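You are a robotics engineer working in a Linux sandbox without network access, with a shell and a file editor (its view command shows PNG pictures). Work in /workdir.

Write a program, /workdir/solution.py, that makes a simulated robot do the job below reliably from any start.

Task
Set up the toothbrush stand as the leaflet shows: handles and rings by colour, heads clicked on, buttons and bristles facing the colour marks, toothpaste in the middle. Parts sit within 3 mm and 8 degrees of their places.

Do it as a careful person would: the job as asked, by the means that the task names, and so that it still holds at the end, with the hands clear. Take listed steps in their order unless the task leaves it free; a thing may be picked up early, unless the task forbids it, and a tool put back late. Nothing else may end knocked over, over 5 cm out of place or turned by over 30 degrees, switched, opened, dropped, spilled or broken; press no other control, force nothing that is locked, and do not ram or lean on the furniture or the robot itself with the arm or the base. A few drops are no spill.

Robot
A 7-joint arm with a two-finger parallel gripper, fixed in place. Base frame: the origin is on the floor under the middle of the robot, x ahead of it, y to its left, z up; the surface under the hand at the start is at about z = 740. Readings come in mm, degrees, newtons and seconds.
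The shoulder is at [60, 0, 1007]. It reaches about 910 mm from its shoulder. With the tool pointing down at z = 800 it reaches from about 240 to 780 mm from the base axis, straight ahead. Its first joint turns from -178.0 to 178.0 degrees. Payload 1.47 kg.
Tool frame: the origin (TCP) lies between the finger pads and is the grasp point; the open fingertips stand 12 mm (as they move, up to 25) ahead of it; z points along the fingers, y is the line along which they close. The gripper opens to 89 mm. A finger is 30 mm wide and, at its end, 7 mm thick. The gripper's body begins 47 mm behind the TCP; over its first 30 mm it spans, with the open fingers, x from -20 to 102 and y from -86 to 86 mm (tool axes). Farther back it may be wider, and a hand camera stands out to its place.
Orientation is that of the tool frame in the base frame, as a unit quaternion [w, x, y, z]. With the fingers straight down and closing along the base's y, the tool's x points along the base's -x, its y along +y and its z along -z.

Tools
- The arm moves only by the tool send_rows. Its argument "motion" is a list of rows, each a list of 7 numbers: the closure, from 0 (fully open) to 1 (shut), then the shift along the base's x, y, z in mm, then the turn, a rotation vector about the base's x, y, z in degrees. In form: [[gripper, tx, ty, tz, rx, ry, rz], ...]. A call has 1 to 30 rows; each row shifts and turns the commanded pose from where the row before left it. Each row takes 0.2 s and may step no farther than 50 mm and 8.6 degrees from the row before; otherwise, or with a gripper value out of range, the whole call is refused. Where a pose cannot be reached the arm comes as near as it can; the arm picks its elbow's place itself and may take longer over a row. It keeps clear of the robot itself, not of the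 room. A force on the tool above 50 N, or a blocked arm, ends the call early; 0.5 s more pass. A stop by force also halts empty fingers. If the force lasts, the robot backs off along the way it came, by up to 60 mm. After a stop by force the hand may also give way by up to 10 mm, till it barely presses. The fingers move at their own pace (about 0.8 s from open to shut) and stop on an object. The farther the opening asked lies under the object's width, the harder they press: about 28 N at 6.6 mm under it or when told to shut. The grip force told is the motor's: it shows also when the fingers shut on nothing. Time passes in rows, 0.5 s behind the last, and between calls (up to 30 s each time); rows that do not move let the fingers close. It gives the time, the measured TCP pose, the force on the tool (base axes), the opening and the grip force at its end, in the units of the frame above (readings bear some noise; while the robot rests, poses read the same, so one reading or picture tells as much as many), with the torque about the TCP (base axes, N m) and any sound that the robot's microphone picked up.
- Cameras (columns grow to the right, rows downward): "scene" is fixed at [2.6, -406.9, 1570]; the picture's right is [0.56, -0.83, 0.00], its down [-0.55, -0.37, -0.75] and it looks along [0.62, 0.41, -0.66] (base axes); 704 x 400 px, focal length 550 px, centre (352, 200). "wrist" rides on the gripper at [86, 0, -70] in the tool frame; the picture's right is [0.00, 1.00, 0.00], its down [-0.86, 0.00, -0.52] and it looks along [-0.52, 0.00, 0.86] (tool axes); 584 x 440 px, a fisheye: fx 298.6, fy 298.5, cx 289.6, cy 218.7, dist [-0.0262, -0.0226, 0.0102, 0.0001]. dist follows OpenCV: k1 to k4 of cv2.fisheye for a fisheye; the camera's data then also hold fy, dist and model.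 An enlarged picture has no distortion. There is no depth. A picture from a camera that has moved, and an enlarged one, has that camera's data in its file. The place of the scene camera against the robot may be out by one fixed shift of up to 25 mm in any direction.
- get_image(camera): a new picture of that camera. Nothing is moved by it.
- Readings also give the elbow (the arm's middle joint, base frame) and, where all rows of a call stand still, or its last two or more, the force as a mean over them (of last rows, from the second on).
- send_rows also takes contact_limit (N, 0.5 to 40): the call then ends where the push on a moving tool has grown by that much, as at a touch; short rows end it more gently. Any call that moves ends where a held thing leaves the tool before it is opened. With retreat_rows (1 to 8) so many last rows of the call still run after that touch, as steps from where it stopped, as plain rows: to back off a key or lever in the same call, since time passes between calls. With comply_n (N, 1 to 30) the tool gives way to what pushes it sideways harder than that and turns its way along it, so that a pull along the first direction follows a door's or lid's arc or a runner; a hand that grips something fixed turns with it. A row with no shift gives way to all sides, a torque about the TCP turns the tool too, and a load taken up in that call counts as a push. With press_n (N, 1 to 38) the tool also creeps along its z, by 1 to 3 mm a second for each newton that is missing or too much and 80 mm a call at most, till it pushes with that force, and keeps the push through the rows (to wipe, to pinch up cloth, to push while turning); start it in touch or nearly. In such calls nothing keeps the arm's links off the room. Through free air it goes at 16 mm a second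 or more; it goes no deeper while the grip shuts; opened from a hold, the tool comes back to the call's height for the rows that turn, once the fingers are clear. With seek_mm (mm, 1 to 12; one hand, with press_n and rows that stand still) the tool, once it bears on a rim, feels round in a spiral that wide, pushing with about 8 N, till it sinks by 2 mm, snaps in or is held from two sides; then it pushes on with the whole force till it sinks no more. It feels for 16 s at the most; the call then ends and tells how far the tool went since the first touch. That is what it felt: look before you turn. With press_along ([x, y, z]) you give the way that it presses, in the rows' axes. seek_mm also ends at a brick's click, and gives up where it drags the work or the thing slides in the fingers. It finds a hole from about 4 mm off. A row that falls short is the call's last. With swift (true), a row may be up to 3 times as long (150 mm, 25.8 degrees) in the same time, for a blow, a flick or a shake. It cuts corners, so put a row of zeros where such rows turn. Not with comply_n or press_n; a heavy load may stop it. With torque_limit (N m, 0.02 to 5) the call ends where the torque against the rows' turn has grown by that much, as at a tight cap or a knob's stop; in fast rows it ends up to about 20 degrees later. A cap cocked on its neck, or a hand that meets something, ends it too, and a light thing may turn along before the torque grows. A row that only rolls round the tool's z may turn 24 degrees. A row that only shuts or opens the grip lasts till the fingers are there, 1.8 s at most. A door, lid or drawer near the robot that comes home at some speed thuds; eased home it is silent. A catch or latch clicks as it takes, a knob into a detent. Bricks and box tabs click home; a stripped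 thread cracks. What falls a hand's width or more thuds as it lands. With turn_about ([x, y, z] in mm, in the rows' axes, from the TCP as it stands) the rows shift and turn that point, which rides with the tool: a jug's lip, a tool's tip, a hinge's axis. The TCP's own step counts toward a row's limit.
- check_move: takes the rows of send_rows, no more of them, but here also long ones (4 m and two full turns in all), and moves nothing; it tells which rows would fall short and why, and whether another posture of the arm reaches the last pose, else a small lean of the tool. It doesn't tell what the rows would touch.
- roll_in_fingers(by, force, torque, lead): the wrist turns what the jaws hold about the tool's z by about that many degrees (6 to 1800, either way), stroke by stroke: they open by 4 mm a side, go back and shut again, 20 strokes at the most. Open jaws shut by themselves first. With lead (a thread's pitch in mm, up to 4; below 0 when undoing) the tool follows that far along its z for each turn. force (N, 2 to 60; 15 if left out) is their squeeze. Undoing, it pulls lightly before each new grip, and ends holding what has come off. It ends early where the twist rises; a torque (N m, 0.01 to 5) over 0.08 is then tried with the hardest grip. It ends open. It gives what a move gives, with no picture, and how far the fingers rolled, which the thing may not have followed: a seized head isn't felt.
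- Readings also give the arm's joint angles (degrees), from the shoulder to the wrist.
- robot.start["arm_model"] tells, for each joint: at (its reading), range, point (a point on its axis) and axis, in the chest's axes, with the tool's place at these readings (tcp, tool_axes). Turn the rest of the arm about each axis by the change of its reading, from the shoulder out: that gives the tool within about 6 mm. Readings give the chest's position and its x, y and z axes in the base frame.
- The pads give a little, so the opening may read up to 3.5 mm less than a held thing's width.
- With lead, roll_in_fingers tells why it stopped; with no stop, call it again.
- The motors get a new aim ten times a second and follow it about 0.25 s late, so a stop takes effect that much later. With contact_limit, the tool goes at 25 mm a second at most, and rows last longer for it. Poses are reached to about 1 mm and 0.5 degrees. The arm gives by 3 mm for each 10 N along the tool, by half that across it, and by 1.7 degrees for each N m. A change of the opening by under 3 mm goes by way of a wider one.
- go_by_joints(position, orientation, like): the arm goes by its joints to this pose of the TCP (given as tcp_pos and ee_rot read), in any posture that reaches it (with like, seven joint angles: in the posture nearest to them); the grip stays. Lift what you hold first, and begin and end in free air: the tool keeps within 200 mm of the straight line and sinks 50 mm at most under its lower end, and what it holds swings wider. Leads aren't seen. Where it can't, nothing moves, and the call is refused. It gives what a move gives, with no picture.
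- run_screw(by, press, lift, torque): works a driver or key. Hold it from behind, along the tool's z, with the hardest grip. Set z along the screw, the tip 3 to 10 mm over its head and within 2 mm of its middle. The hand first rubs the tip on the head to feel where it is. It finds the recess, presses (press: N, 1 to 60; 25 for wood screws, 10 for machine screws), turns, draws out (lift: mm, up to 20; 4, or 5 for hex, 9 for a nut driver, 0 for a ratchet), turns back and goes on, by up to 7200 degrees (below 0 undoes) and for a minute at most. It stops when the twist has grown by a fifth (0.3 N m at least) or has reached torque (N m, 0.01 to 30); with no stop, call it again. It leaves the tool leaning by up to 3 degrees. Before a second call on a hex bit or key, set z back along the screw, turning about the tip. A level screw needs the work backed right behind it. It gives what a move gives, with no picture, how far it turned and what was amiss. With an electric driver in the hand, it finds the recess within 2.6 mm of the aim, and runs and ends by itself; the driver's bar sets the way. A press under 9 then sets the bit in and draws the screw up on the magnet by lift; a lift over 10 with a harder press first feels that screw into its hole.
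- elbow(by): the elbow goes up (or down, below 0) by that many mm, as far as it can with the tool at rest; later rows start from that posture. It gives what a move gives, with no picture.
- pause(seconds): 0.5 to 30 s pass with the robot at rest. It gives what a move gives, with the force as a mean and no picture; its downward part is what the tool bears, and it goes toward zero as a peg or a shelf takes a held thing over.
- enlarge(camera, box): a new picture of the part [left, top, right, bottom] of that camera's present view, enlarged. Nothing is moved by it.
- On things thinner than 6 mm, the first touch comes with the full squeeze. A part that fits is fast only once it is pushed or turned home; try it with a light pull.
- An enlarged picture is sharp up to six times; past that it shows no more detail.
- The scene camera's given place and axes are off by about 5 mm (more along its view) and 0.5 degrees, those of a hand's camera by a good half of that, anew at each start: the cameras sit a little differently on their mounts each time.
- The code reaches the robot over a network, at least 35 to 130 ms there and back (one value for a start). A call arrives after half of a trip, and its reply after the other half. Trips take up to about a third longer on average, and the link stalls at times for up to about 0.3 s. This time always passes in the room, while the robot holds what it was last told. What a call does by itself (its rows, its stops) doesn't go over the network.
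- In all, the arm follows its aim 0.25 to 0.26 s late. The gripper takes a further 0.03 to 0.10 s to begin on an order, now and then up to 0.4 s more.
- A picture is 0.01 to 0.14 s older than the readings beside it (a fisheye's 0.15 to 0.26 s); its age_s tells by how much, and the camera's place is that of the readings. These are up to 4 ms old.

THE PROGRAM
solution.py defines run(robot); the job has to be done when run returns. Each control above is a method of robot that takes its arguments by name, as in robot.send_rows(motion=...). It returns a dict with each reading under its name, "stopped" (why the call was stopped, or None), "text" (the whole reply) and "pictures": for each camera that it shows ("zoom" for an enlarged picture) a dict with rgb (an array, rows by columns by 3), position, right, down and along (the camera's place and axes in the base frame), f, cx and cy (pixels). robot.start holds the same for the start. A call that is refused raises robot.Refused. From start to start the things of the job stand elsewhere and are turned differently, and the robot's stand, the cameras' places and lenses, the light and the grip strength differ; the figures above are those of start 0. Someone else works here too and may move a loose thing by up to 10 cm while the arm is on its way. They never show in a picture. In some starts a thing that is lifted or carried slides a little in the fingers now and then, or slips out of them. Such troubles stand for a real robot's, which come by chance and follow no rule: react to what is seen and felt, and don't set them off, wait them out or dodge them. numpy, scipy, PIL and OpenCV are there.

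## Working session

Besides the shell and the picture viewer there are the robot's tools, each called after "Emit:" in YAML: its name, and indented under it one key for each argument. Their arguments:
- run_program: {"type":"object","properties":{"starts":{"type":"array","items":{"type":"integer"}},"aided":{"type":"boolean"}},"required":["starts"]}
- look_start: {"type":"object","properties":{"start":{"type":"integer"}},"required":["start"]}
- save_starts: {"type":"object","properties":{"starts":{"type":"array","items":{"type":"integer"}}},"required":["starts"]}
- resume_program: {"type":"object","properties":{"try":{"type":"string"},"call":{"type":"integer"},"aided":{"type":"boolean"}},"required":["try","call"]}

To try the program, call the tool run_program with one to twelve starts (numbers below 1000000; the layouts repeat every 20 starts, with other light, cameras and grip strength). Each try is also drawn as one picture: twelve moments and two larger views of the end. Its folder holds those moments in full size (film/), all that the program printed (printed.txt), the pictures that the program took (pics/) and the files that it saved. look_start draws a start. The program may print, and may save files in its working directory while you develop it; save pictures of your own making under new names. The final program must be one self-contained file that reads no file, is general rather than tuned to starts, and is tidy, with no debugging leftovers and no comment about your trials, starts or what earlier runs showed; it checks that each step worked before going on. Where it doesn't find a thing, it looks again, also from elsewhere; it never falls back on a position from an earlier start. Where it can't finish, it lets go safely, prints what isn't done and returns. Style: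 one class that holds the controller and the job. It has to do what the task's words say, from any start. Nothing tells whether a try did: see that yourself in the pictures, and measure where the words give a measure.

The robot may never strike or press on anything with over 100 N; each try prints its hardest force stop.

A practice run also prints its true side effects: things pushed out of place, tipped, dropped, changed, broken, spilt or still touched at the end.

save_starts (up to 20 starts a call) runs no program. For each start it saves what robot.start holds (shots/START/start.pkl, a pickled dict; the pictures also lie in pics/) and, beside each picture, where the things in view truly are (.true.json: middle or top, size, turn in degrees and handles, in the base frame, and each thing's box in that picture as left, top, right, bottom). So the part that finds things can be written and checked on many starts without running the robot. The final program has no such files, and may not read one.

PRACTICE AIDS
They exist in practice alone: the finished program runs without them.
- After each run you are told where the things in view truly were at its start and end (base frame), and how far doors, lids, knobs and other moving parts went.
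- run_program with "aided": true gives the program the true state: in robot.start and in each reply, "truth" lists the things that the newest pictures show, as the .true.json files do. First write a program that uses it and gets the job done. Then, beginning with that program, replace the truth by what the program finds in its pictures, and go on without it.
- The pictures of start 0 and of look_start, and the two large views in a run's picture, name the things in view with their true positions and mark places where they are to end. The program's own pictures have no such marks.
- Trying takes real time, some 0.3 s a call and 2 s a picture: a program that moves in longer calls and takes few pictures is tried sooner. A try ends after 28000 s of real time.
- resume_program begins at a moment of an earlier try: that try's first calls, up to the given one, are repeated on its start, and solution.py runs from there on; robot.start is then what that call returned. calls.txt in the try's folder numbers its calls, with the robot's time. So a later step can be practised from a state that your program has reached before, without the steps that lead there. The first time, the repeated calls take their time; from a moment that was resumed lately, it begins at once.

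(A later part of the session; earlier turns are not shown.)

View /workdir/view/a.png

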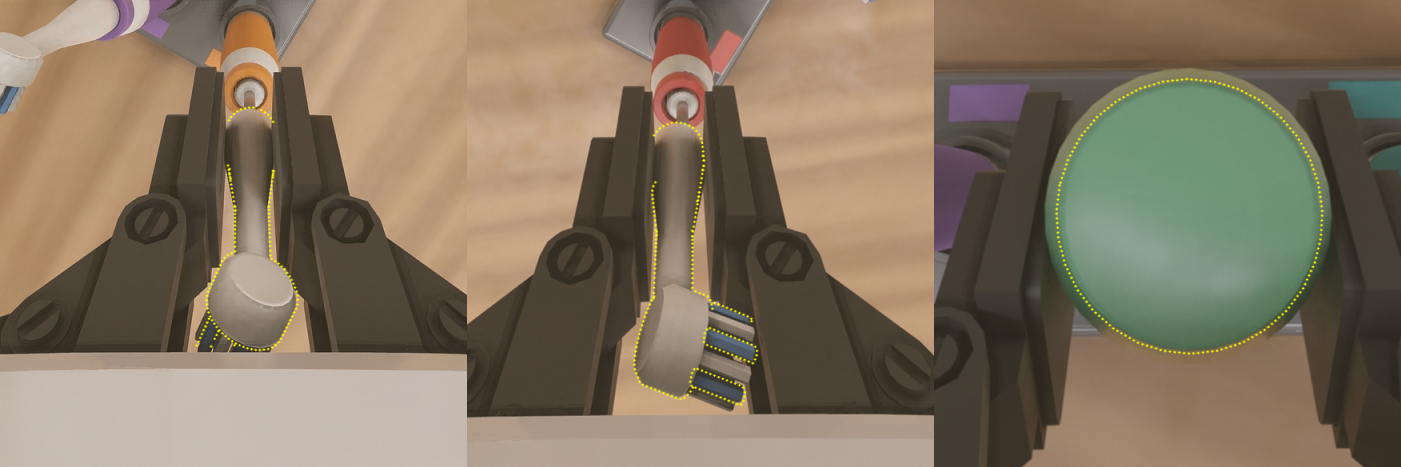

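```bash
cd /workdir && wc -l src/*.py dev/*.py && cat src/c_plans.py
```

```text
   362 src/a_shapes.py
   358 src/b_vision.py
   123 src/c_plans.py
   763 src/d_job.py
    43 dev/ba0.py
    35 dev/cases.py
    21 dev/col.py
    18 dev/common.py
     5 dev/ed.py
    20 dev/ev.py
    10 dev/h.py
    91 dev/lib0.py
    89 dev/mock.py
    12 dev/mont.py
    31 dev/rect.py
    21 dev/t1.py
    14 dev/t2.py
     8 dev/t3.py
    13 dev/t4.py
    20 dev/t5.py
    87 dev/wrap.py
  2144 total
# --------------------------------------------------------------------------- grasps and clearances

# Ways to grip a standing part: the fingers' lean from its axis, how far above its foot their lowest
# corner is, how far its axis lies ahead of that corner, and a cost.
STANDING_GRIPS = dict(handle=((30, 100, 7, 0), (18, 100, 10.5, 0.1), (45, 100, 2, 0.2), (60, 100, -3, 0.8)),
                      ring=((15, 2, 8, 0), (25, 2, 4, 0.1), (35, 2, 1.7, 0.4), (45, 2, 0, 1.2)),
                      head=((20, 2.5, 5.6, 0), (30, 2.5, 2.7, 0.1), (40, 2.5, 0.8, 0.3), (50, 2.5, -0.5, 1.2)),
                      paste=((30, 88, 7, 0), (45, 84, 2, 0), (60, 84, -3, 0.2), (75, 84, -8, 0.5)))
# For a lying part: how far past its axis the fingers may reach, and where along it their corner may be.
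LYING_DEPTHS = dict(handle=(11.5, 7), ring=(8, 5), head=(5, 3.5), paste=(14, 8))
LYING_STATIONS = dict(handle=(40, 88, 10), ring=(1.5,), head=(2.5,), paste=(60, 95, 20))
# How deep a part goes onto or into its host, and over how much of that it is a close fit.
DEPTH = dict(handle=30.0, ring=SHAFT_TOP - SHOULDER, head=SHAFT_TOP - NECK_TOP, paste=26.0)
ENTERED = dict(handle=10.0, ring=4.5, head=13.5, paste=10.0)
# How far a held part may have slid down in the fingers.
SLIDES = dict(handle=(0, 4, 8, 12, 16), ring=(0, 3), head=(0, 3, 6, 9), paste=(0, 4, 8, 12, 16))
# What a seated part may be seen to be off by: sideways, in height, in tilt and in spin.
TOLERANCES = dict(handle=(2.5, 2.5, 5, 5), ring=(2.5, 4, 5, 5), head=(2.5, 2.5, 5, 5), paste=(2.5, 2.5, 5, 5))
APPROACH = dict(handle=80.0, ring=50.0, head=85.0, paste=80.0)
PICK_GAP, RELEASE_GAP, LIFT_GAP = 14.0, 10.0, 15.0
LEAST_GAP, TRAVEL_GAP = 3.5, 28.0
TURNS = np.arange(0, 360, 10.0)


def lying(part):
    return tilt_of(part.pose) > 45


def axis_frame(axis, side):
    """Axes with a given z, and y as near to a given direction as that allows."""
    across = unit(np.cross(side, axis))
    return np.c_[across, np.cross(axis, across), axis]


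def laid_down(downward):
    """The rotation of a part that lies with a given direction of its own facing down."""
    return turn([0, 90, 0]) @ spin(-bearing(downward))


def righted(ring):
    """Of a ring's two alike poses, the one whose top faces up or, on its edge, away from the robot."""
    upward = UP if abs(ring[2, 2]) > 0.7 else ring[:3, 3] * [1, 1, 0]
    return ring if ring[:3, 2] @ upward > 0 else ring @ pose(UP * HEIGHT["ring"], turn([180, 0, 0]))


def grasps_of(part):
    """Tool poses in the part's own frame, and their costs."""
    if lying(part):
        leans = range(78, 120, 10) if part.kind == "ring" else range(45, 140, 15)
        grips = [(lean, low, 2 * FINGER_HALF_WIDTH * max(0, np.cos(np.radians(lean))) - depth,
                  abs(lean - 60) / 80 + 0.3 * far + 0.8 * shallow)
                 for lean in leans for far, low in enumerate(LYING_STATIONS[part.kind])
                 for shallow, depth in enumerate(LYING_DEPTHS[part.kind])]
        azimuths = bearing(-part.pose[2, :3]) + np.array([0, -12, 12, -30, 30])
    else:
        grips, azimuths = STANDING_GRIPS[part.kind], TURNS
    azimuth, lean, low, ahead, cost = np.array([(azimuth, *grip) for grip in grips for azimuth in azimuths]).T
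    rotations = leaning(azimuth, lean)
    corners = np.einsum("nij,nj->ni", spin(azimuth), np.c_[-ahead, 0 * low, low])
    tip = finger_joints(WIDTH[part.kind])[0][1]
    grasps = pose(corners - rotations @ [-FINGER_HALF_WIDTH, 0, tip], rotations)
    if not lying(part):
        return grasps, cost
    cost = cost + np.abs(azimuth - azimuths[0]) / 20
    return np.concatenate([grasps, grasps @ pose(rotation=spin(180.0))]), np.r_[cost, cost + 0.5]


def drawn_back(tools, distance):
    return shifted(tools, -distance * tools[..., :3, 2])


def gaps_of(points, radii, things, table, slack=0.0, hosts=()):
    """For each set of balls, the least gap to the table and the things.

    The slack is added where a ball may come close: to flat supports, and to the hosts.
    """
    radii, slack = (np.broadcast_to(each, points.shape[:-1]) for each in (radii, slack))
    gaps = np.minimum(points[..., 2] - table - radii + slack, 60)
    for thing in things:
        near = length(points - middle_of(thing)) - radii < thing.shape.reach + 60
        if near.any():
            round_parts, flat_parts = distance_to(thing, points[near])
            round_parts += slack[near] * any(thing is host for host in hosts)
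            gaps[near] = np.minimum(gaps[near], np.minimum(round_parts, flat_parts + slack[near]) - radii[near])
    return gaps.min(axis=-1)


def hand_gaps(tools, opening, things, table, hosts=None):
    """With hosts given, the finger plates are at work and may come close to them and to the table."""
    balls, plates = hand_balls(opening)
    slack = 9.0 * (np.arange(len(balls)) < plates) * (hosts is not None)
    return gaps_of(carried(tools, balls[:, :3]), balls[:, 3], things, table, slack, hosts or ())


def strain_of(joints, reached):
    """The cost of postures: near the end of the reach or of the roll, or with the wrist nearly straight."""
    cost = (joints[:, 6] / 130) ** 4 + (np.maximum(0, 35 - joints[:, 5]) / 22) ** 2
    cost += (np.maximum(0, 60 - joints[:, 3]) / 22) ** 2 + (np.maximum(0, 10 - joints[:, 1]) / 35) ** 2
    return np.where(reached & (joints[:, 5] > 12), cost, np.inf)


def crowding_of(gaps, wanted=18.0, least=LEAST_GAP):
    return np.where(gaps > least, 3 * (np.maximum(0, wanted - gaps) / (wanted - least)) ** 2, np.inf)


def paced(path, gaps):
    """Picks one pose a row from a fine path: slow near things and at both ends."""
    steps = length(np.diff(path[:, :3, 3], axis=0))
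    turns = length(turn_between(path[:-1], path[1:]))
    done = np.cumsum(steps + 4 * turns)
    speeds = np.minimum(5 + 0.7 * np.maximum(gaps[1:], 0), np.sqrt(50 + 22 * np.minimum(done, done[-1] - done)))
    times = np.r_[0, np.cumsum(np.maximum(steps, 6 * turns) / np.minimum(speeds, 45) + 1e-9)]
    marks = np.interp(np.linspace(0, times[-1], int(times[-1]) + 2)[1:], times, np.arange(len(path)))
    lower = np.minimum(marks.astype(int), len(path) - 2)
    return np.concatenate([between(path[index], path[index + 1], [mark - index]) for index, mark in zip(lower, marks)])


def straight(first, second, step):
    """Poses from the first (left out) to the second, at most a step apart."""
    span = max(length(second[:3, 3] - first[:3, 3]), 6 * length(turn_between(first, second)))
    return between(first, second, np.linspace(0, 1, int(span / step) + 2)[1:])
```

```bash
cd /workdir && cat src/a_shapes.py
```

```text
"""Sets up the toothbrush stand: handles, rings, heads, then the toothpaste.

Every thing is a known shape whose pose is found with the wrist camera: first by
a search over colours, then by fitting its outline to enlarged pictures. Grasps
and paths are chosen with a model of the arm and the hand. Lengths are in mm,
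angles in degrees, and poses are 4 x 4 matrices in the base frame.
"""
from functools import lru_cache
from types import SimpleNamespace

import cv2
import numpy as np
from scipy.optimize import linear_sum_assignment
from scipy.spatial import ConvexHull
from scipy.spatial.transform import Rotation

# --------------------------------------------------------------------------- poses

UP = np.array([0.0, 0.0, 1.0])


def pose(position=(0, 0, 0), rotation=np.eye(3)):
    """One pose, or a stack of them."""
    position, rotation = np.asarray(position, float), np.asarray(rotation, float)
    result = np.zeros(np.broadcast_shapes(position.shape[:-1], rotation.shape[:-2]) + (4, 4))
    result[..., :3, :3], result[..., :3, 3], result[..., 3, 3] = rotation, position, 1
    return result


def turn(vector):
    """The rotation matrix of a rotation vector, or of each in a list."""
    return Rotation.from_rotvec(np.asarray(vector, float), degrees=True).as_matrix()


def spin(angle):
    return turn(np.multiply.outer(angle, UP))


def turn_between(first, second):
    """The rotation vector that takes the first pose's axes to the second's."""
    change = second[..., :3, :3] @ np.swapaxes(first[..., :3, :3], -1, -2)
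    return Rotation.from_matrix(change).as_rotvec(degrees=True)


def shifted(start, by):
    return pose(start[..., :3, 3] + by, start[..., :3, :3])


def between(first, second, fractions):
    """Poses on the straight line from the first to the second."""
    fractions = np.asarray(fractions, float)[:, None]
    return pose(first[:3, 3] + fractions * (second[:3, 3] - first[:3, 3]),
                turn(fractions * turn_between(first, second)) @ first[:3, :3])


def carried(frame, points):
    """Points given in a frame, or in each of a stack of frames, in base coordinates."""
    return points @ np.swapaxes(frame[..., :3, :3], -1, -2) + frame[..., None, :3, 3]


def length(vectors):
    return np.sqrt(np.sum(np.square(vectors), axis=-1))


def unit(vectors):
    return vectors / (length(vectors)[..., None] + 1e-12)


def bearing(vectors):
    return np.degrees(np.arctan2(vectors[..., 1], vectors[..., 0]))


def wrapped(angle):
    return (angle + 180) % 360 - 180


def tilt_of(frame):
    return np.degrees(np.arccos(np.clip(frame[..., 2, 2], -1, 1)))


def leaning(azimuth, lean):
    """Tool axes with the fingers leaning from straight down toward an azimuth, camera on top."""
    return spin(azimuth) @ turn(np.multiply.outer(lean, [0, -1, 0])) @ np.diag([1.0, -1.0, -1.0])


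# --------------------------------------------------------------------------- the kit
# A thing's origin is the middle of its foot, z is up, and its front (marks, button,
# bristles) is toward -y. It is drawn from convex pieces, and kept clear of as solids.

COLOURS = ("red", "teal", "purple", "orange")
SOCKETS = (-127.4, -65.7, 65.7, 127.4)
PEGS = (-69.0, -23.0, 23.0, 69.0)
STAND_TOP, SOCKET_FLOOR, SOCKET_RIM, RACK_TOP = 22.0, 22.0, 52.0, 10.0
SHOULDER, NECK_TOP, SHAFT_TOP = 140.0, 149.4, 167.4
MARK_Y, BUTTON_Z, BRUSH_Z = -32.5, 91.8, 64.7
LEAFLET_LEAN = 26.8


def circle(radius, z, corners=32, angles=None):
    angles = np.radians(np.arange(corners) * 360 / corners if angles is None else angles)
    return np.c_[radius * np.cos(angles), radius * np.sin(angles), np.full(len(angles), z)]


def turned(*profile, corners=32):
    """The corners of a turned piece, from (z, radius) pairs."""
    return np.concatenate([circle(radius, z, corners) for z, radius in profile])


def block(xs, ys, zs):
    return np.array([(x, y, z) for x in xs for y in ys for z in zs], float)


def facing_front(points, x, z):
    """Lays a turned piece down so that it points to the front, with its axis at x and z."""
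    return np.c_[points[:, 0] + x, -points[:, 2], points[:, 1] + z]


def piece(colour, corners, weight=1.0, sharp=True):
    """The weight is its say in the search; only sharp outlines are fitted."""
    return SimpleNamespace(colour=colour, corners=corners, weight=weight, sharp=sharp)


def column(colour, *profile, **options):
    return [piece(colour, turned(low, high), **options) for low, high in zip(profile, profile[1:])]


def handle_shape(colour):
    button = facing_front(turned((13.0, 5.5), (14.1, 4.8), (14.8, 2.9), (15.1, 0.5), corners=24), 0, 0)
    pieces = [piece("pale", turned((0, 12), (1.5, 13.5), (35, 13.5)), 0.3, False)]
    pieces += column(colour, (35, 13.5), (50, 13.5), (65, 13.5), (80, 13.5), (100, 13.5), (125, 12.5))
    pieces += [piece("white", button * [1, 1, 1.55] + [0, 0, BUTTON_Z], 2),
               piece("white", turned((125, 12.45), (139, 10.8), (SHOULDER, 9.8))),
               piece("white", turned((SHOULDER, 5.5), (148.4, 5.5), (NECK_TOP, 4.5))),
               piece("steel", turned((NECK_TOP, 2), (166, 2), (SHAFT_TOP, 1.1)), 0, False)]
    return pieces, [(0, 0, 13.5, 0, 125), (0, 0, 12, 125, SHOULDER), (0, 0, 5.5, SHOULDER, NECK_TOP),
                    (0, 0, 2.5, NECK_TOP, SHAFT_TOP)], []


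def ring_shape(colour):
    section = ((0, 7.2), (0, 9.4), (0.6, 10), (8.4, 10), (9, 9.4), (9, 7.2), (8.3, 6.5), (0.7, 6.5))
    pieces = [piece(colour, np.concatenate([circle(r, z, angles=start + np.array([0, 7.5, 15]))
                                            for z, r in section]))
              for start in range(0, 360, 15)]
    return pieces, [(0, 0, 10, 0, 9)], []


def head_shape(_):
    pieces = [piece("white", turned((0, 6.7), (0.5, 7.2), (10, 7.2)))]
    pieces += column("white", (10, 7.2), (25, 5.4), (40, 3.6), (58, 3.15))
    pieces += [piece("white", facing_front(turned((-3.5, 5.7), (-2.4, 6.75), (3.4, 6.75)), 0, BRUSH_Z)),
               piece("tufts", facing_front(turned((3.4, 4.4), (10.8, 4.4)), 0, BRUSH_Z), 0, False)]
    tuft = turned((3.4, 1.1), (10.8, 1.1), corners=6)
    for number, (x, z, _) in enumerate(circle(5.3, 0, 12)):
        colour, weight = ("bristle", 3) if number % 2 else ("tufts", 0)
        pieces.append(piece(colour, facing_front(tuft, x, BRUSH_Z + z), weight, weight > 0))
    return pieces, [(0, 0, 7.2, 0, 22), (0, 0, 5.5, 22, 40), (0, 0, 3.6, 40, 58), (0, -3.5, 9, 57.5, 72)], []


def paste_shape(_):
    pieces = [piece("pale", turned((0, 16.5), (1.5, 18), (31, 18)), 0.3, False)]
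    pieces += column("green", (31, 18.05), (46, 18.05), weight=2)
    pieces += column("white", (46, 18), (68, 18), (90, 18), (112, 18))
    pieces += [piece("green", turned((112, 17.5), (128, 17.5), (138, 14.6), (140, 13), (142, 6)), 2)]
    return pieces, [(0, 0, 18, 0, 142)], []


def stand_shape(mark_colours):
    base = ((-160, 160), (-45, 45), (0, STAND_TOP))
    sockets = [(x, 0, 18.5, STAND_TOP, SOCKET_RIM) for x in SOCKETS] + [(0, 0, 23, STAND_TOP, 46)]
    pieces = [piece("dark", block((x, x + 40), *base[1:]), 1, False) for x in range(-160, 160, 40)]
    pieces += [piece("dark", turned((low, r), (high, r)) + [x, y, 0], 0.3, False) for x, y, r, low, high in sockets]
    pieces += [piece(colour, block((x - 14, x + 14), (MARK_Y - 6.5, MARK_Y + 6.5), (STAND_TOP + 0.4, STAND_TOP + 0.6)), 12)
               for x, colour in zip(SOCKETS, mark_colours)]
    return pieces, sockets, [(np.eye(3), base)]


def rack_shape(_):
    base = ((-90, 90), (-25, 25), (0, RACK_TOP))
    pieces = [piece("blue", block((x, x + 30), *base[1:])) for x in range(-90, 90, 30)]
    return pieces, [(x, 0, 2, RACK_TOP, 22) for x in PEGS], [(np.eye(3), base)]


def leaflet_shape(_):
    """The strip of bare table in front of it belongs to its look."""
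    lean = turn([-LEAFLET_LEAN, 0, 0])
    pieces = [piece("paper", block((x, x + 70), (0, 3), (z, z + 59.4)) @ lean.T, 1, False)
              for x in range(-210, 210, 70) for z in np.arange(5) * 59.4]
    pieces += [piece("wood", block((x, x + 70), (-12, -2), (0, 0.1)), 15, False) for x in range(-210, 210, 70)]
    return pieces, [], [(lean, ((-230, 230), (-6, 60), (0, 300))), (np.eye(3), ((-230, 230), (-6, 193), (0, 5)))]


SHAPES = dict(handle=handle_shape, ring=ring_shape, head=head_shape, paste=paste_shape,
              stand=stand_shape, rack=rack_shape, leaflet=leaflet_shape)
# The diameter where a part is gripped and on which it lies, and its height.
WIDTH = dict(handle=27.0, ring=20.0, head=14.4, paste=36.0)
HEIGHT = dict(handle=SHAFT_TOP, ring=9.0, head=72.0, paste=142.0)


def surface_probes(pieces, count=260):
    """Points spread over the outside of the pieces, with their normals and colours."""
    random = np.random.default_rng(0)
    hulls = [ConvexHull(part.corners) for part in pieces]
    total = sum(hull.area * part.weight for part, hull in zip(pieces, hulls))
    points, normals, colours = [], [], []
    for part, hull in zip(pieces, hulls):
        faces = part.corners[hull.simplices]
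        areas = length(np.cross(faces[:, 1] - faces[:, 0], faces[:, 2] - faces[:, 0]))
        draws = int(8 * count * hull.area * part.weight / total)
        chosen = random.choice(len(faces), draws, p=areas / areas.sum())
        spots = np.einsum("nk,nkd->nd", random.dirichlet(np.ones(3), draws), faces[chosen])
        outward = hull.equations[chosen, :3]
        bare = np.ones(draws, bool)
        for other in hulls:
            bare &= ((spots + 0.1 * outward) @ other.equations[:, :3].T + other.equations[:, 3]).max(axis=1) > 0
        points += list(spots[bare])
        normals += list(outward[bare])
        colours += [part.colour] * int(bare.sum())
    kept = random.permutation(len(points))[:count]
    return np.array(points)[kept], np.array(normals)[kept], np.array(colours)[kept]


@lru_cache(maxsize=None)
def shape_of(kind, colour=None):
    """Cylinders are (x, y, radius, low, high); boxes are (axes, ranges along them)."""
    pieces, cylinders, boxes = SHAPES[kind](colour)
    points, normals, colours = surface_probes(pieces)
    corners = np.concatenate([part.corners for part in pieces])
    middle = (corners.min(axis=0) + corners.max(axis=0)) / 2
    skin = [circle(radius, z, 6) + [x, y, 0] for x, y, radius, low, high in cylinders
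            for z in np.linspace(low, high, int((high - low) / 14) + 2)]
    return SimpleNamespace(pieces=pieces, cylinders=cylinders, boxes=boxes, corners=corners, middle=middle,
                           reach=length(corners - middle).max() + 60 * (kind == "leaflet"),
                           skin=np.concatenate(skin or [corners]), points=points, normals=normals, colours=colours)


def new_thing(kind, colour=None):
    """A thing sits at a seat in its host's frame, or on the table. A lost thing's pose is only a guess."""
    name = f"{colour} {kind}" if colour in COLOURS else kind
    return SimpleNamespace(kind=kind, colour=colour, name=name, shape=shape_of(kind, colour),
                           pose=None, host=None, seat=None, lost=True, faced=False)


def rests_on(thing, base):
    return thing.host is not None and (thing.host is base or rests_on(thing.host, base))


def middle_of(thing):
    return carried(thing.pose, thing.shape.middle[None])[0]


def distance_to(thing, points):
    """Distances from points to a thing's cylinders, and to its boxes."""
    local = (points - thing.pose[:3, 3]) @ thing.pose[:3, :3]
    round_parts, flat_parts = np.full((2,) + points.shape[:-1], np.inf)
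    for x, y, radius, low, high in thing.shape.cylinders:
        across = np.hypot(local[..., 0] - x, local[..., 1] - y) - radius
        along = np.maximum(low - local[..., 2], local[..., 2] - high)
        gap = np.hypot(np.maximum(across, 0), np.maximum(along, 0)) + np.minimum(np.maximum(across, along), 0)
        round_parts = np.minimum(round_parts, gap)
    for axes, ranges in thing.shape.boxes:
        low, high = np.transpose(ranges)
        outside = np.maximum(low - local @ axes, local @ axes - high)
        flat_parts = np.minimum(flat_parts, length(np.maximum(outside, 0)) + np.minimum(outside.max(axis=-1), 0))
    return round_parts, flat_parts


# --------------------------------------------------------------------------- the hand and the arm

FULL_OPENING = 89.0
FINGER_HALF_WIDTH = 15.0
WRIST_BACK = 247.0
CAMERA_PLACE = np.array([86.0, 0.0, -70.0])
CAMERA_AXES = np.array([[0, 1, 0], [-0.856, 0, -0.517], [-0.517, 0, 0.856]])


def finger_joints(opening):
    """The linkage of one finger as (y, z) in the tool frame: tip, inner joint, outer joint, knuckle."""
    swing = np.arcsin((opening / 2 - 9) / 55)
    outer = np.array([opening / 2 + 26, 55 * np.cos(swing) - 91])
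    knuckle = np.array([35 + 51 * np.sin(swing + 0.43), 51 * np.cos(swing + 0.43) - 91])
    return outer + [-26, 61], outer + [-15, 15], outer, knuckle


def hand_pieces(opening):
    """The hand as the wrist camera sees it."""
    tip, inner, outer, knuckle = finger_joints(opening)
    finger = [block((-16, 16), tip[0] + np.array([0.5, 7.5]), tip[1] + np.array([-40, 0])),
              block((-9, 9), tip[0] + np.array([7.5, 14.5]), tip[1] + np.array([-45, -8]))]
    for first, second, half_width in ((inner, outer, 9), (outer, knuckle, 7), (inner, (20, -76), 14)):
        finger.append(np.concatenate([circle(7.5, x, 8)[:, [2, 0, 1]] + [0, *joint]
                                      for x in (-half_width, half_width) for joint in (first, second)]))
    body = [block((-21, 25), (y, y + 26), (-60, -46)) for y in range(-52, 52, 26)]
    return [corners * [1, side, 1] for corners in finger for side in (1, -1)] + body


def hand_balls(opening):
    """The hand as rows of (x, y, z, radius), and how many of them, at the front, are finger plates."""
    tip, inner, outer, knuckle = finger_joints(opening)
    plate = [(x, tip[0] + y, tip[1] - z, 0) for x in (-15, -5, 5, 15) for y in (0, 7.5) for z in (0, 13, 26, 40)]
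    links = [(x, tip[0] + 10.5, tip[1] - z, 4) for x in (-5, 5) for z in (12, 22, 32, 42)]
    for first, second, xs in ((inner, outer, (-2, 2)), (outer, knuckle, (0,)), (knuckle, (35, -91), (0,)),
                              (inner, (20, -76), (-7, 7))):
        links += [(x, y, z, 7.5) for x in xs for y, z in np.linspace(first, second, 5)]
    fingers = [(x, side * y, z, r) for x, y, z, r in plate + links for side in (1, -1)]
    body = [(x, y, -57, 10) for x in (-14, 0, 14) for y in np.linspace(-41, 41, 7)]
    body += [(0, y * (51 - r), z, r) for z, r in ((-73, 28), (-90, 31), (-110, 34), (-135, 38)) for y in (-1, 0, 1)]
    body += [(0, 0, -165, 42), (0, -45, -166, 14), (0, 45, -166, 14)]
    body += [(-46, y, z, 13) for y in (-8, 8) for z in (-90, -101, -112)]
    body += [(91, 0, -83, 22)] + [(x, 0, z, 9) for x, z in np.linspace((42, -118), (74, -97), 4)]
    return np.array(fingers + body, float), 2 * len(plate)


def arm_chain(start):
    model, chest = start["arm_model"], pose(start["chest position"], np.transpose(start["chest axes"]))
    return SimpleNamespace(at=np.array(model["at"]), limits=np.array(model["range"]),
                           points=carried(chest, np.array(model["point"])),
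                           axes=unit(np.array(model["axis"]) @ chest[:3, :3].T),
                           tool=chest @ pose(model["tcp"], np.transpose(model["tool_axes"])))


def forward(chain, joints):
    """For a stack of postures: the tool's poses, and a point on and the direction of each joint's axis."""
    moved, points, axes = np.broadcast_to(np.eye(4), (len(joints), 4, 4)), [], []
    for point, axis, angle in zip(chain.points, chain.axes, (joints - chain.at).T):
        points.append(moved[:, :3, :3] @ point + moved[:, :3, 3])
        axes.append(moved[:, :3, :3] @ axis)
        rotation = turn(np.outer(angle, axis))
        moved = moved @ pose(point - rotation @ point, rotation)
    return moved @ chain.tool, np.stack(points, axis=1), np.stack(axes, axis=1)


def inverse(chain, targets):
    """Elbow-up postures for a stack of tool poses, and whether each is reached with room to spare."""
    heading = bearing(targets[:, :3, 3] - WRIST_BACK * targets[:, :3, 2] - chain.points[0])
    joints = np.tile([0.0, 20, 0, 100, 0, 50, 0], (len(targets), 1))
    joints[:, 0] = heading
    joints[:, 6] = wrapped(heading - bearing(-targets[:, :3, 1]) + 90)
    low, high = chain.limits.T + [[8], [-8]]
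    low[3] = 38
    for step in range(24):
        tools, points, axes = forward(chain, joints)
        error = np.c_[targets[:, :3, 3] - tools[:, :3, 3], 300 * np.radians(turn_between(tools, targets))]
        jacobian = np.concatenate([np.cross(axes, tools[:, None, :3, 3] - points), 300 * axes], axis=2)
        pull = np.zeros_like(joints)
        pull[:, 2] = -0.5 * np.radians(joints[:, 2]) * (step < 17)
        rest = error - np.einsum("njk,nj->nk", jacobian, pull)
        gram = np.swapaxes(jacobian, 1, 2) @ jacobian + 100 * np.eye(6)
        change = np.degrees(pull + (jacobian @ np.linalg.solve(gram, rest[..., None]))[..., 0])
        joints = np.clip(joints + change / np.maximum(1, np.abs(change).max(axis=1, keepdims=True) / 20), low, high)
    return joints, length(error) < 1


def arm_balls(chain, joints):
    """The wrist and the forearm as balls: their middles for each posture, and their radii."""
    tools, points, axes = forward(chain, joints)
    wrist, elbow = points[:, 5], points[:, 3]
    middles = [tools[:, :3, 3] - back * tools[:, :3, 2] for back in (195, 235, 260)]
    middles += [wrist + side * axes[:, 5] for side in (-35, 35)]
    middles += [wrist - back * axes[:, 4] for back in (50, 110, 170, 230, 290)] + [elbow]
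    return np.stack(middles, axis=1), np.array([46, 48, 48, 50, 50, 66, 60, 56, 56, 60, 85.0])
```

```bash
cd /workdir && sed -n 1,400p src/d_job.py
```

```text
# --------------------------------------------------------------------------- the job

TABLE_HEIGHT = 740.0
SHOULDER_SPOT = np.array([60.0, 0.0, 0.0])
# Wide views of the table: azimuth, radius and height over the table of the tool, and its lean.
SURVEYS = (((32, 540, 320, 45), (0, 540, 320, 45), (-32, 540, 320, 45),
            (-36, 410, 320, 22), (0, 410, 320, 22), (36, 410, 320, 22)),
           ((48, 620, 270, 30), (16, 660, 270, 30), (-16, 660, 270, 30), (-48, 620, 270, 30),
            (-55, 420, 270, 15), (-18, 420, 270, 15), (18, 420, 270, 15), (55, 420, 270, 15)))
TELLTALE = dict(leaflet="paper", rack="blue", paste="green", head="white")
FIXED = 1e-4


class StandJob:
    """The controller and the job. A step that goes wrong raises RuntimeError and is tried anew."""

    def __init__(self, robot):
        self.robot, self.chain = robot, arm_chain(robot.start)
        self.random = np.random.default_rng(0)
        self.table, self.mount, self.neutral = TABLE_HEIGHT, np.zeros(6), None
        self.leaflet, self.stand, self.rack = new_thing("leaflet"), new_thing("stand", ("mark",) * 4), new_thing("rack")
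        self.handles = {colour: new_thing("handle", colour) for colour in COLOURS}
        self.rings = {colour: new_thing("ring", colour) for colour in COLOURS}
        self.heads, self.paste = [new_thing("head") for _ in PEGS], new_thing("paste")
        self.things = [self.leaflet, self.stand, *self.handles.values(), self.paste, self.rack,
                       *self.heads, *self.rings.values()]
        self.places, self.overview = [], []
        self.held, self.hold, self.opening, self.snaps = None, None, FULL_OPENING, 0
        self.note(robot.start)
        self.aim = self.tool

    # ----------------------------------------------------------------------- moving

    def note(self, reply):
        self.reading = reply
        self.snaps += "snap" in reply.get("text", "")
        self.tool = pose(reply["tcp_pos"], Rotation.from_quat(np.roll(reply["ee_rot"], -1)).as_matrix())
        if self.held:
            self.held.pose = self.tool @ self.hold

    def send(self, path, **options):
        """Sends one pose a row. Returns why the tool was stopped, if it was."""
        path = np.array([self.aim, *path])
        rows = np.c_[np.full(len(path) - 1, 1 - self.opening / FULL_OPENING),
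                     np.diff(path[:, :3, 3], axis=0), turn_between(path[:-1], path[1:])]
        for first in range(0, len(rows), 30):
            self.note(self.robot.send_rows(motion=rows[first:first + 30].tolist(), **options))
            if self.reading["stopped"]:
                break
        self.aim = self.tool if self.reading["stopped"] else path[-1]
        return self.reading["stopped"]

    def follow(self, path, rests=0, **options):
        """Goes along a path and rests for some rows. Returns whether a touch stopped the tool."""
        stopped = self.send([*path] + [path[-1]] * rests, **options)
        short = length(self.tool[:3, 3] - self.aim[:3, 3]) > 7 or length(turn_between(self.tool, self.aim)) > 3
        if short:
            self.send([*straight(self.aim, self.tool, 10)] + [self.tool] * 2)
            self.aim = self.tool
        if self.held and (self.reading["opening"] < 4 or "left the tool" in (stopped or "")):
            self.check_hold()
        if short and "contact_limit" not in options:
            raise RuntimeError("the arm fell short of its aim")
        return bool(stopped or short)

    def check_hold(self):
        self.note(self.robot.pause(seconds=2))
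        if self.reading["opening"] < 4:
            part, self.held = self.held, None
            part.lost, part.host = True, None
            raise RuntimeError(f"the {part.name} slipped out of the fingers")

    def slide(self, target, step=10.0, **options):
        return self.follow(straight(self.aim, target, step), **options)

    def settle(self, target, tolerance=0.5):
        """Trims the aim till the measured pose is the target."""
        for _ in range(6):
            miss = target[:3, 3] - self.tool[:3, 3]
            if length(miss * [1, 1, 0.7]) < tolerance or length(self.reading["force"]) > 4:
                break
            trim = between(self.tool, target, [0.5])[0] @ np.linalg.inv(self.tool)
            self.slide(trim @ self.aim, rests=1)
        self.aim = target

    def open_to(self, opening):
        if opening != self.opening:
            self.opening = opening
            self.follow([self.aim])

    def known(self, *but):
        return [thing for thing in self.things if not thing.lost and all(thing is not other for other in but)]

    def gaps_along(self, path, joints, headroom=0.0):
        """At each pose, the least gap from the arm, the hand and its load to the things and the table."""
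        things, floor = self.known(self.held), self.table + headroom
        gaps = np.minimum(hand_gaps(path, self.reading["opening"], things, floor),
                          gaps_of(*arm_balls(self.chain, joints), things, floor))
        if self.held:
            gaps = np.minimum(gaps, gaps_of(carried(path @ self.hold, self.held.shape.skin), 0, things, floor))
        return gaps

    def route(self, target):
        """A low and clear way to a pose: straight up or back, across by the joints, and straight in."""
        ends = np.array([self.aim, target])
        far = length(ends[1, :2, 3] - ends[0, :2, 3]) > 100
        lowest = np.maximum(ends[:, 2, 3], self.table + 215 * (far and not self.held))
        rises, level = np.array([0, 30, 60, 100, 150, 210, 270])[:, None], np.array([1, 1, 0])
        heights = np.concatenate([lowest.max() + rises * [1, 1], lowest + rises][:1 + (np.ptp(lowest) > 40)])
        behind, inward = -unit(ends[:, :3, 2] * level), unit((SHOULDER_SPOT - ends[:, :3, 3]) * level)
        asides = np.array([0 * inward, 50 * inward, 110 * behind, 130 * inward])
        corners = np.repeat(shifted(ends, asides)[None], len(heights), axis=0)
        corners[..., 2, 3] = heights[:, None]
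        postures, reached = inverse(self.chain, np.concatenate([ends, corners.reshape(-1, 4, 4)]))
        tolls = np.where((reached & (postures[:, 5] > 8))[2:].reshape(corners.shape[:3]), 0.4 * length(asides), np.inf)
        prices = (heights - lowest).mean(axis=1)[:, None, None] + tolls[:, :, None, 0] + tolls[:, None, :, 1]
        vias, best = postures[2:].reshape(corners.shape[:3] + (7,)), (np.inf, None, None)
        for rise, out, back in zip(*np.unravel_index(np.argsort(prices, axis=None), prices.shape)):
            if prices[rise, out, back] >= best[0]:
                break
            first, second = vias[rise, out, 0], vias[rise, back, 1]
            cruise = np.linspace(first, second, int(np.abs(second - first).max()) + 2)
            across = forward(self.chain, cruise)[0]
            up, down = straight(self.aim, across[0], 8), straight(across[-1], target, 8)
            path = np.concatenate([[self.aim], up, across[1:], down])
            gaps = self.gaps_along(path, np.concatenate([np.linspace(postures[0], first, len(up) + 1), cruise[1:],
                                                         np.linspace(second, postures[1], len(down))]))
            steps = np.r_[0, length(np.diff(path[:, :3, 3], axis=0)) + length(turn_between(path[:-1], path[1:]))]
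            cost = prices[rise, out, back] + np.sum(steps * np.maximum(0, TRAVEL_GAP - gaps) ** 2) / 40
            if cost < best[0] and gaps.min() > min(LEAST_GAP, gaps[0] - 1, gaps[-1] - 1):
                best = cost, path, gaps
        if best[1] is None:
            raise RuntimeError("there is no clear way")
        return best[1:]

    def travel(self, target):
        """Turning makes the elbow sink, so it is put up again after each stretch."""
        path, gaps = self.route(target)
        turned_by = np.r_[0, np.cumsum(length(turn_between(path[:-1], path[1:])))]
        cuts = np.searchsorted(turned_by, np.linspace(0, turned_by[-1], int(turned_by[-1] / 70) + 2)[1:-1])
        for first, end in zip([0, *cuts], [*(cuts + 1), len(path)]):
            if self.follow(paced(path[first:end], gaps[first:end]), rests=2 * (end == len(path))):
                raise RuntimeError("the arm was stopped on its way")
            if self.drift() > 18:
                self.note(self.robot.elbow(by=300))

    def drift(self):
        """How far the joints have wandered from the posture that the plans count on."""
        return np.abs(inverse(self.chain, self.aim[None])[0][0] - self.reading["joint angles"]).max()

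    def take_posture(self, target):
        """Goes up into free air, and on by the joints into the elbow-up posture at a pose."""
        self.slide(shifted(self.aim, UP * max(0, self.table + 360 - self.aim[2, 3])), step=25)
        self.note(self.robot.go_by_joints(position=target[:3, 3].tolist(),
                                          orientation=np.roll(Rotation.from_matrix(target[:3, :3]).as_quat(), 1).tolist(),
                                          like=inverse(self.chain, target[None])[0][0].tolist()))
        self.aim = target
        self.follow([target], rests=1)

    # ----------------------------------------------------------------------- looking

    def view_of(self, picture):
        view = new_view(picture, self.neutral, self.tool, self.reading["opening"])
        aim_view(view, self.mount)
        return view

    def wide_picture(self):
        return self.robot.get_image(camera="wrist")["pictures"]["wrist"]

    def enlarged(self, middle, half):
        """An enlarged picture of a square of sights, given as their slopes against the camera's axis."""
        lens, steps = self.robot.start["pictures"]["wrist"], np.linspace(-half, half, 9)
        sights = np.stack(np.meshgrid(middle[0] + steps, middle[1] + steps, [1.0]), axis=-1)[:, :, 0]
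        pixels = project(SimpleNamespace(picture=lens, origin=np.zeros(3), axes=np.eye(3)), sights)
        box = [pixels[:, 0, 0].max(), pixels[0, :, 1].max(), pixels[:, -1, 0].min(), pixels[-1, :, 1].min()]
        box = np.clip(box, 0, lens["rgb"].shape[1::-1] * 2).tolist()
        return self.view_of(self.robot.enlarge(camera="wrist", box=box)["pictures"]["zoom"])

    def broad_views(self):
        return [self.enlarged((across, -0.3), 0.5) for across in (-0.44, 0.44)]

    def close_view(self, points, margin=14.0):
        """An enlarged picture that takes in the points."""
        local = (carried(np.linalg.inv(self.tool), points) - CAMERA_PLACE) @ CAMERA_AXES.T
        slopes = np.clip(local[:, :2] / np.maximum(local[:, 2:], 30), -0.85, 0.85)
        half = np.clip(np.ptp(slopes, axis=0).max() / 2 + margin / max(local[:, 2].min(), 60), 0.16, 0.9)
        return self.enlarged((slopes.min(axis=0) + slopes.max(axis=0)) / 2, half)

    def viewpoint(self, thing, azimuth, slant, distance=290.0):
        """A clear, reachable pose above all loose things, from which the camera looks nearly as asked, or None."""
        grid = np.array([(a, s, d) for a in np.arange(0, 360, 15) for s in (2, 14, 27, 40)
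                         for d in distance * np.array([0.8, 1, 1.25])])
        sights, rotations = leaning(grid[:, 0], grid[:, 1])[:, :, 2], leaning(grid[:, 0], grid[:, 1] + 15)
        cameras = middle_of(thing) - sights * grid[:, 2:]
        tools = pose(cameras - rotations @ CAMERA_PLACE, rotations)
        joints, reached = inverse(self.chain, tools)
        cost = strain_of(joints, reached) + 6 * length(sights - leaning(azimuth, slant)[:, 2])
        cost += np.abs(grid[:, 2] - distance) / 90 + length(turn_between(tools, self.aim)) / 200
        good = np.flatnonzero(np.isfinite(cost))
        cost[good] += crowding_of(self.gaps_along(tools[good], joints[good], 150), 40, 20)
        blockers = [other for other in self.known(thing, self.held) if other.kind != "ring" and other is not thing.host
                    and other.host is not thing and thing is not self.stand]
        for share in (0.15, 0.5, 0.9):
            spot = carried(thing.pose, UP[None] * share * HEIGHT.get(thing.kind, 20))
            lines = spot + unit(cameras[good] - spot)[:, None] * np.arange(20, 220, 8)[:, None]
            cost[good] += 1.2 * (gaps_of(lines, 6, blockers, -np.inf) < 0)
        return tools[np.argmin(cost)] if np.isfinite(cost.min()) else None

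    def look_at(self, thing, aside=0.0):
        """Goes to where a thing shows well, its front most of all, and takes an enlarged picture."""
        azimuth, slant = bearing(middle_of(thing) - SHOULDER_SPOT), 14
        if thing.kind in ("handle", "head", "paste") and not lying(thing):
            slant = 40
            if thing.kind != "paste" and not thing.lost and thing.faced:
                azimuth = bearing(thing.pose[:3, 1])
        elif thing.host or lying(thing) or self.propped(thing):
            slant = 40 if thing.host else 27
        target = self.viewpoint(thing, azimuth + aside, slant)
        if target is None:
            return None
        self.travel(target)
        points = carried(thing.pose, thing.shape.corners)
        if thing.host and thing.host.kind == "handle":
            points = np.r_[points, carried(thing.host.pose, circle(13.5, 85, 8))]
        return self.close_view(points, margin=14 + 16 * thing.lost)

    def shift(self, thing, old_pose):
        """Takes along what sits on a thing whose pose has been revised."""
        for guest in self.known():
            if guest.host is thing and old_pose is not None:
                before, guest.pose = guest.pose, thing.pose @ np.linalg.inv(old_pose) @ guest.pose
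                self.shift(guest, before)

    def propped(self, thing):
        """Whether a part has come to rest on something other than the table or a seat."""
        if thing.kind not in WIDTH or thing.host:
            return False
        return middle_of(thing)[2] - self.table > (WIDTH if lying(thing) else HEIGHT)[thing.kind] / 2 + 4

    def resting(self, thing):
        """A thing's pose, put right by what it rests on."""
        position, side, axis = thing.pose[:3, 3], thing.pose[:3, 1], thing.pose[:3, 2]
        if thing is self.held or self.propped(thing):
            return thing.pose
        if thing.host:
            return pose((thing.host.pose @ pose(thing.seat))[:3, 3], axis_frame(thing.host.pose[:3, 2], side))
        if lying(thing):
            return pose([*position[:2], self.table + WIDTH[thing.kind] / 2], axis_frame(unit(axis * [1, 1, 0]), side))
        return pose([*position[:2], self.table], axis_frame(UP, side))

    def leeway(self, thing):
        """How far a thing may be off as it rests: along and about the axes of a frame, through a pivot."""
        turning = 8 if thing.kind not in ("ring", "paste") else FIXED
        frame, pivot = np.eye(3), thing.pose[:3, 3]
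        if thing is self.held:
            frame, pivot = axis_frame(thing.pose[:3, 2], self.tool[:3, 1]), carried(self.tool, 12 * UP[None])[0]
            freedom = (1, 0.5, 1, 0.5, 0.5, FIXED) if thing.kind == "ring" else (1, 0.5, 2, 0.5, 3, turning / 2)
        elif self.propped(thing):
            frame, pivot, freedom = thing.pose[:3, :3], middle_of(thing), (3, 3, 3, 6, 6, turning * 2)
        elif lying(thing):
            frame, pivot = axis_frame(thing.pose[:3, 2], np.cross(UP, thing.pose[:3, 2])), middle_of(thing)
            freedom = 0.5, 4, 4, 8, 1.5, turning * 2
        elif thing.host is None:
            freedom = 4, 4, 0.1, FIXED, FIXED, turning
        elif thing.host.kind == "handle":
            freedom = (0.7, 0.7, 1.5, 0.5, 0.5, FIXED) if thing.kind == "ring" else (0.3, 0.3, 3, 0.5, 0.5, turning)
        else:
            freedom = 1.5, 1.5, 0.3, 0.3, 0.3, turning
        return np.array(freedom, float), frame, pivot

    def measure(self, thing, views, roam=0.0, respin=True):
        """Fits a thing to views, after a search round its pose if it may roam.

        Returns the share of its outline that was seen, or 0 if it isn't there.
        """
        before, others = thing.pose, self.known(thing)
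        others = [other for other in others if other.host is not thing or thing.kind == "handle"]
        thing.pose = self.resting(thing)
        grounds = [open_ground(view, thing, draw(view, others)) for view in views]
        if roam and thing.host is None:
            freedom, frame, _ = self.leeway(thing)
            jitter = np.r_[freedom[:5], 0 if thing.kind in WIDTH else 0.5] * roam
            thing.pose, _ = climb(thing.shape, thing.pose[None], views, grounds, np.r_[jitter, 0], self.random, frame)
            thing.pose = self.resting(thing)
        if roam and respin and thing.kind in ("handle", "head"):
            freedom, frame, pivot = self.leeway(thing)
            if thing.kind == "handle":
                fit(thing, views, others, np.r_[freedom[:5], FIXED], frame, pivot)
            thing.faced = face_front(thing, views, grounds) > dict(handle=20, head=8)[thing.kind]
        freedom, frame, pivot = self.leeway(thing)
        freedom[5] = freedom[5] if respin else min(freedom[5], 1.0)
        share, _ = fit(thing, views, others, freedom, frame, pivot)
        score = agreement(thing.shape, thing.pose[None], views, grounds)[0][0]
        thing.quality = share, score
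        if share < 0.25 and score < 0.45 or thing.lost and score < 0.2:
            thing.pose = before
            return 0.0
        self.shift(thing, before)
        return share + 0.01

    def attitudes(self, thing, propped):
        """Ways in which a thing may rest, as stacks of poses, each with the jitter for a search."""
        if propped:
            rotations = Rotation.random(8000, self.random).as_matrix()
            heights = self.table + self.random.uniform(WIDTH[thing.kind] / 2 + 4, 30 + HEIGHT[thing.kind] / 3, 8000)
            return [(pose(np.outer(heights, UP) - rotations @ thing.shape.middle, rotations), [4, 4, 4, 9, 9, 9, 25])]
        standing = pose(UP * self.table)[None].repeat(2000, axis=0), [4.5 + thing.shape.reach / 14] * 2 + [0, 0, 0, 10, 0]
        if thing.kind not in WIDTH or thing.pose is None:
            return [standing]
        level = turn([90 - 1.5 * (thing.kind == "head"), 0, 0]) @ spin(self.random.uniform(0, 360, 3000))
        return [standing, (pose(UP * (self.table + WIDTH[thing.kind] / 2), level), [6, 6, 0, 0, 0, 12, 30])]

    def plausible(self, thing, poses, views, others, propped):
        """Which poses are within reach and clear of the others, and on the table or, if propped, on one of them."""
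        middles, size = carried(poses, thing.shape.middle[None]), length(np.ptp(thing.shape.corners, axis=0)[:2])
        radius = length(middles[:, 0, :2] - SHOULDER_SPOT[:2])
        kept = (radius > 230) & (radius < 930 + size / 2) & (gaps_of(middles, 3, others, -np.inf) > 0)
        if not propped:
            return kept & (wood_round(poses[:, :3, 3], 40 + size / 4, views) > (0.5 if thing.kind == "head" else 0.25))
        skins, supports = carried(poses, thing.shape.skin), [each for each in others if each.kind in ("stand", "rack")]
        return kept & (gaps_of(skins, 0, supports, -np.inf) < 6) & (gaps_of(skins, 0, others, self.table) > -6)

    def search(self, thing, views, banned=(), propped=False):
        """The best pose for a thing anywhere on the table, or propped on the stand or the rack, and its agreement."""
        others = [other for other in self.known(thing) if not rests_on(other, thing)]
        grounds = [open_ground(view, thing, draw(view, others), True, ("dark", "blue") * propped) for view in views]
        colour = thing.colour[0] if thing is self.stand else TELLTALE.get(thing.kind, thing.colour)
        best = None, -1.0
        for poses, jitter in self.attitudes(thing, propped):
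            poses = seed_poses(thing.shape, colour, poses, views, grounds, self.random)
            kept = self.plausible(thing, poses, views, others, propped)
            for spot in banned:
                kept &= length(carried(poses, thing.shape.middle[None])[:, 0] - spot) > 20
            if kept.any():
                guess, score = climb(thing.shape, poses[kept], views, grounds, np.array(jitter), self.random)
                if score > best[1] and (not propped or self.plausible(thing, guess[None], views, others, True)[0]):
                    best = guess, score
        return best

    def survey(self, stations):
        self.overview = []
        for azimuth, radius, height, lean in stations:
            target = pose(spin(azimuth) @ [radius, 0, self.table + height] + SHOULDER_SPOT, leaning(azimuth, lean))
            if self.neutral is None:
                self.take_posture(target)
                self.neutral = neutral_of(self.wide_picture()["rgb"])
            else:
                self.travel(target)
            self.overview += self.broad_views()
        return self.overview

    def guesses(self, thing):
        """Poses at which a lost thing is worth a close look, from ever wider searches."""
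        banned = []
        for stations in (None, *SURVEYS):
            views = self.survey(stations) if stations else self.broad_views()
            for _ in range(4 if stations else 1):
                guess, score = self.search(thing, views, banned)
                if stations and score < 0.5 and thing.kind in WIDTH:
                    other, other_score = self.search(thing, views, banned, propped=True)
                    guess, score = (other, other_score) if other_score > score + 0.1 else (guess, score)
                if score < (0.12 if stations else 0.35):
                    break
                banned.append(carried(guess, thing.shape.middle[None])[0])
                yield righted(guess) if thing.kind == "ring" else guess

    def examine(self, thing, roam):
        """Looks at a thing from close by, from more sides if need be. Tells whether it is where it was thought."""
        views = []
        for aside in (0, 70, -70, 140):
            views.append(self.look_at(thing, aside))
            if views[-1] is None:
                return False
            if thing.host and thing.host.kind == "handle":
                self.measure(thing.host, views, respin=False)
            if not self.measure(thing, views, roam):
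                return False
            if lying(thing) or self.propped(thing):
                if aside and (thing.faced or thing.kind != "head"):
                    break
            elif thing.faced or thing.kind not in ("handle", "head"):
                break
        thing.lost = thing.lost and thing.kind == "head" and not thing.faced
        return not thing.lost

    def seats_near(self, part):
        """The vacant seats into which a part may have dropped from where it last was, as (host, seat)."""
        seats = [(place.host, place.seat) for place in self.places if place.kind == part.kind]
        seats += [(self.rack, [x, 0, RACK_TOP]) for x in PEGS if part.kind == "head"]
        for host, seat in seats:
            spot = (host.pose @ pose(seat))[:3, 3]
            taken = any(other.kind == part.kind and length(other.pose[:3, 3] - spot) < 9 for other in self.known(part))
            if not host.lost and not taken and length(spot[:2] - part.pose[:2, 3]) < 15:
                yield host, seat

    def locate(self, thing):
        """Measures a thing where it should be; failing that, wherever it can be found."""
        if not thing.lost and self.examine(thing, roam=0 if thing.host and thing.faced else 1):
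            return
        if thing.host:
```

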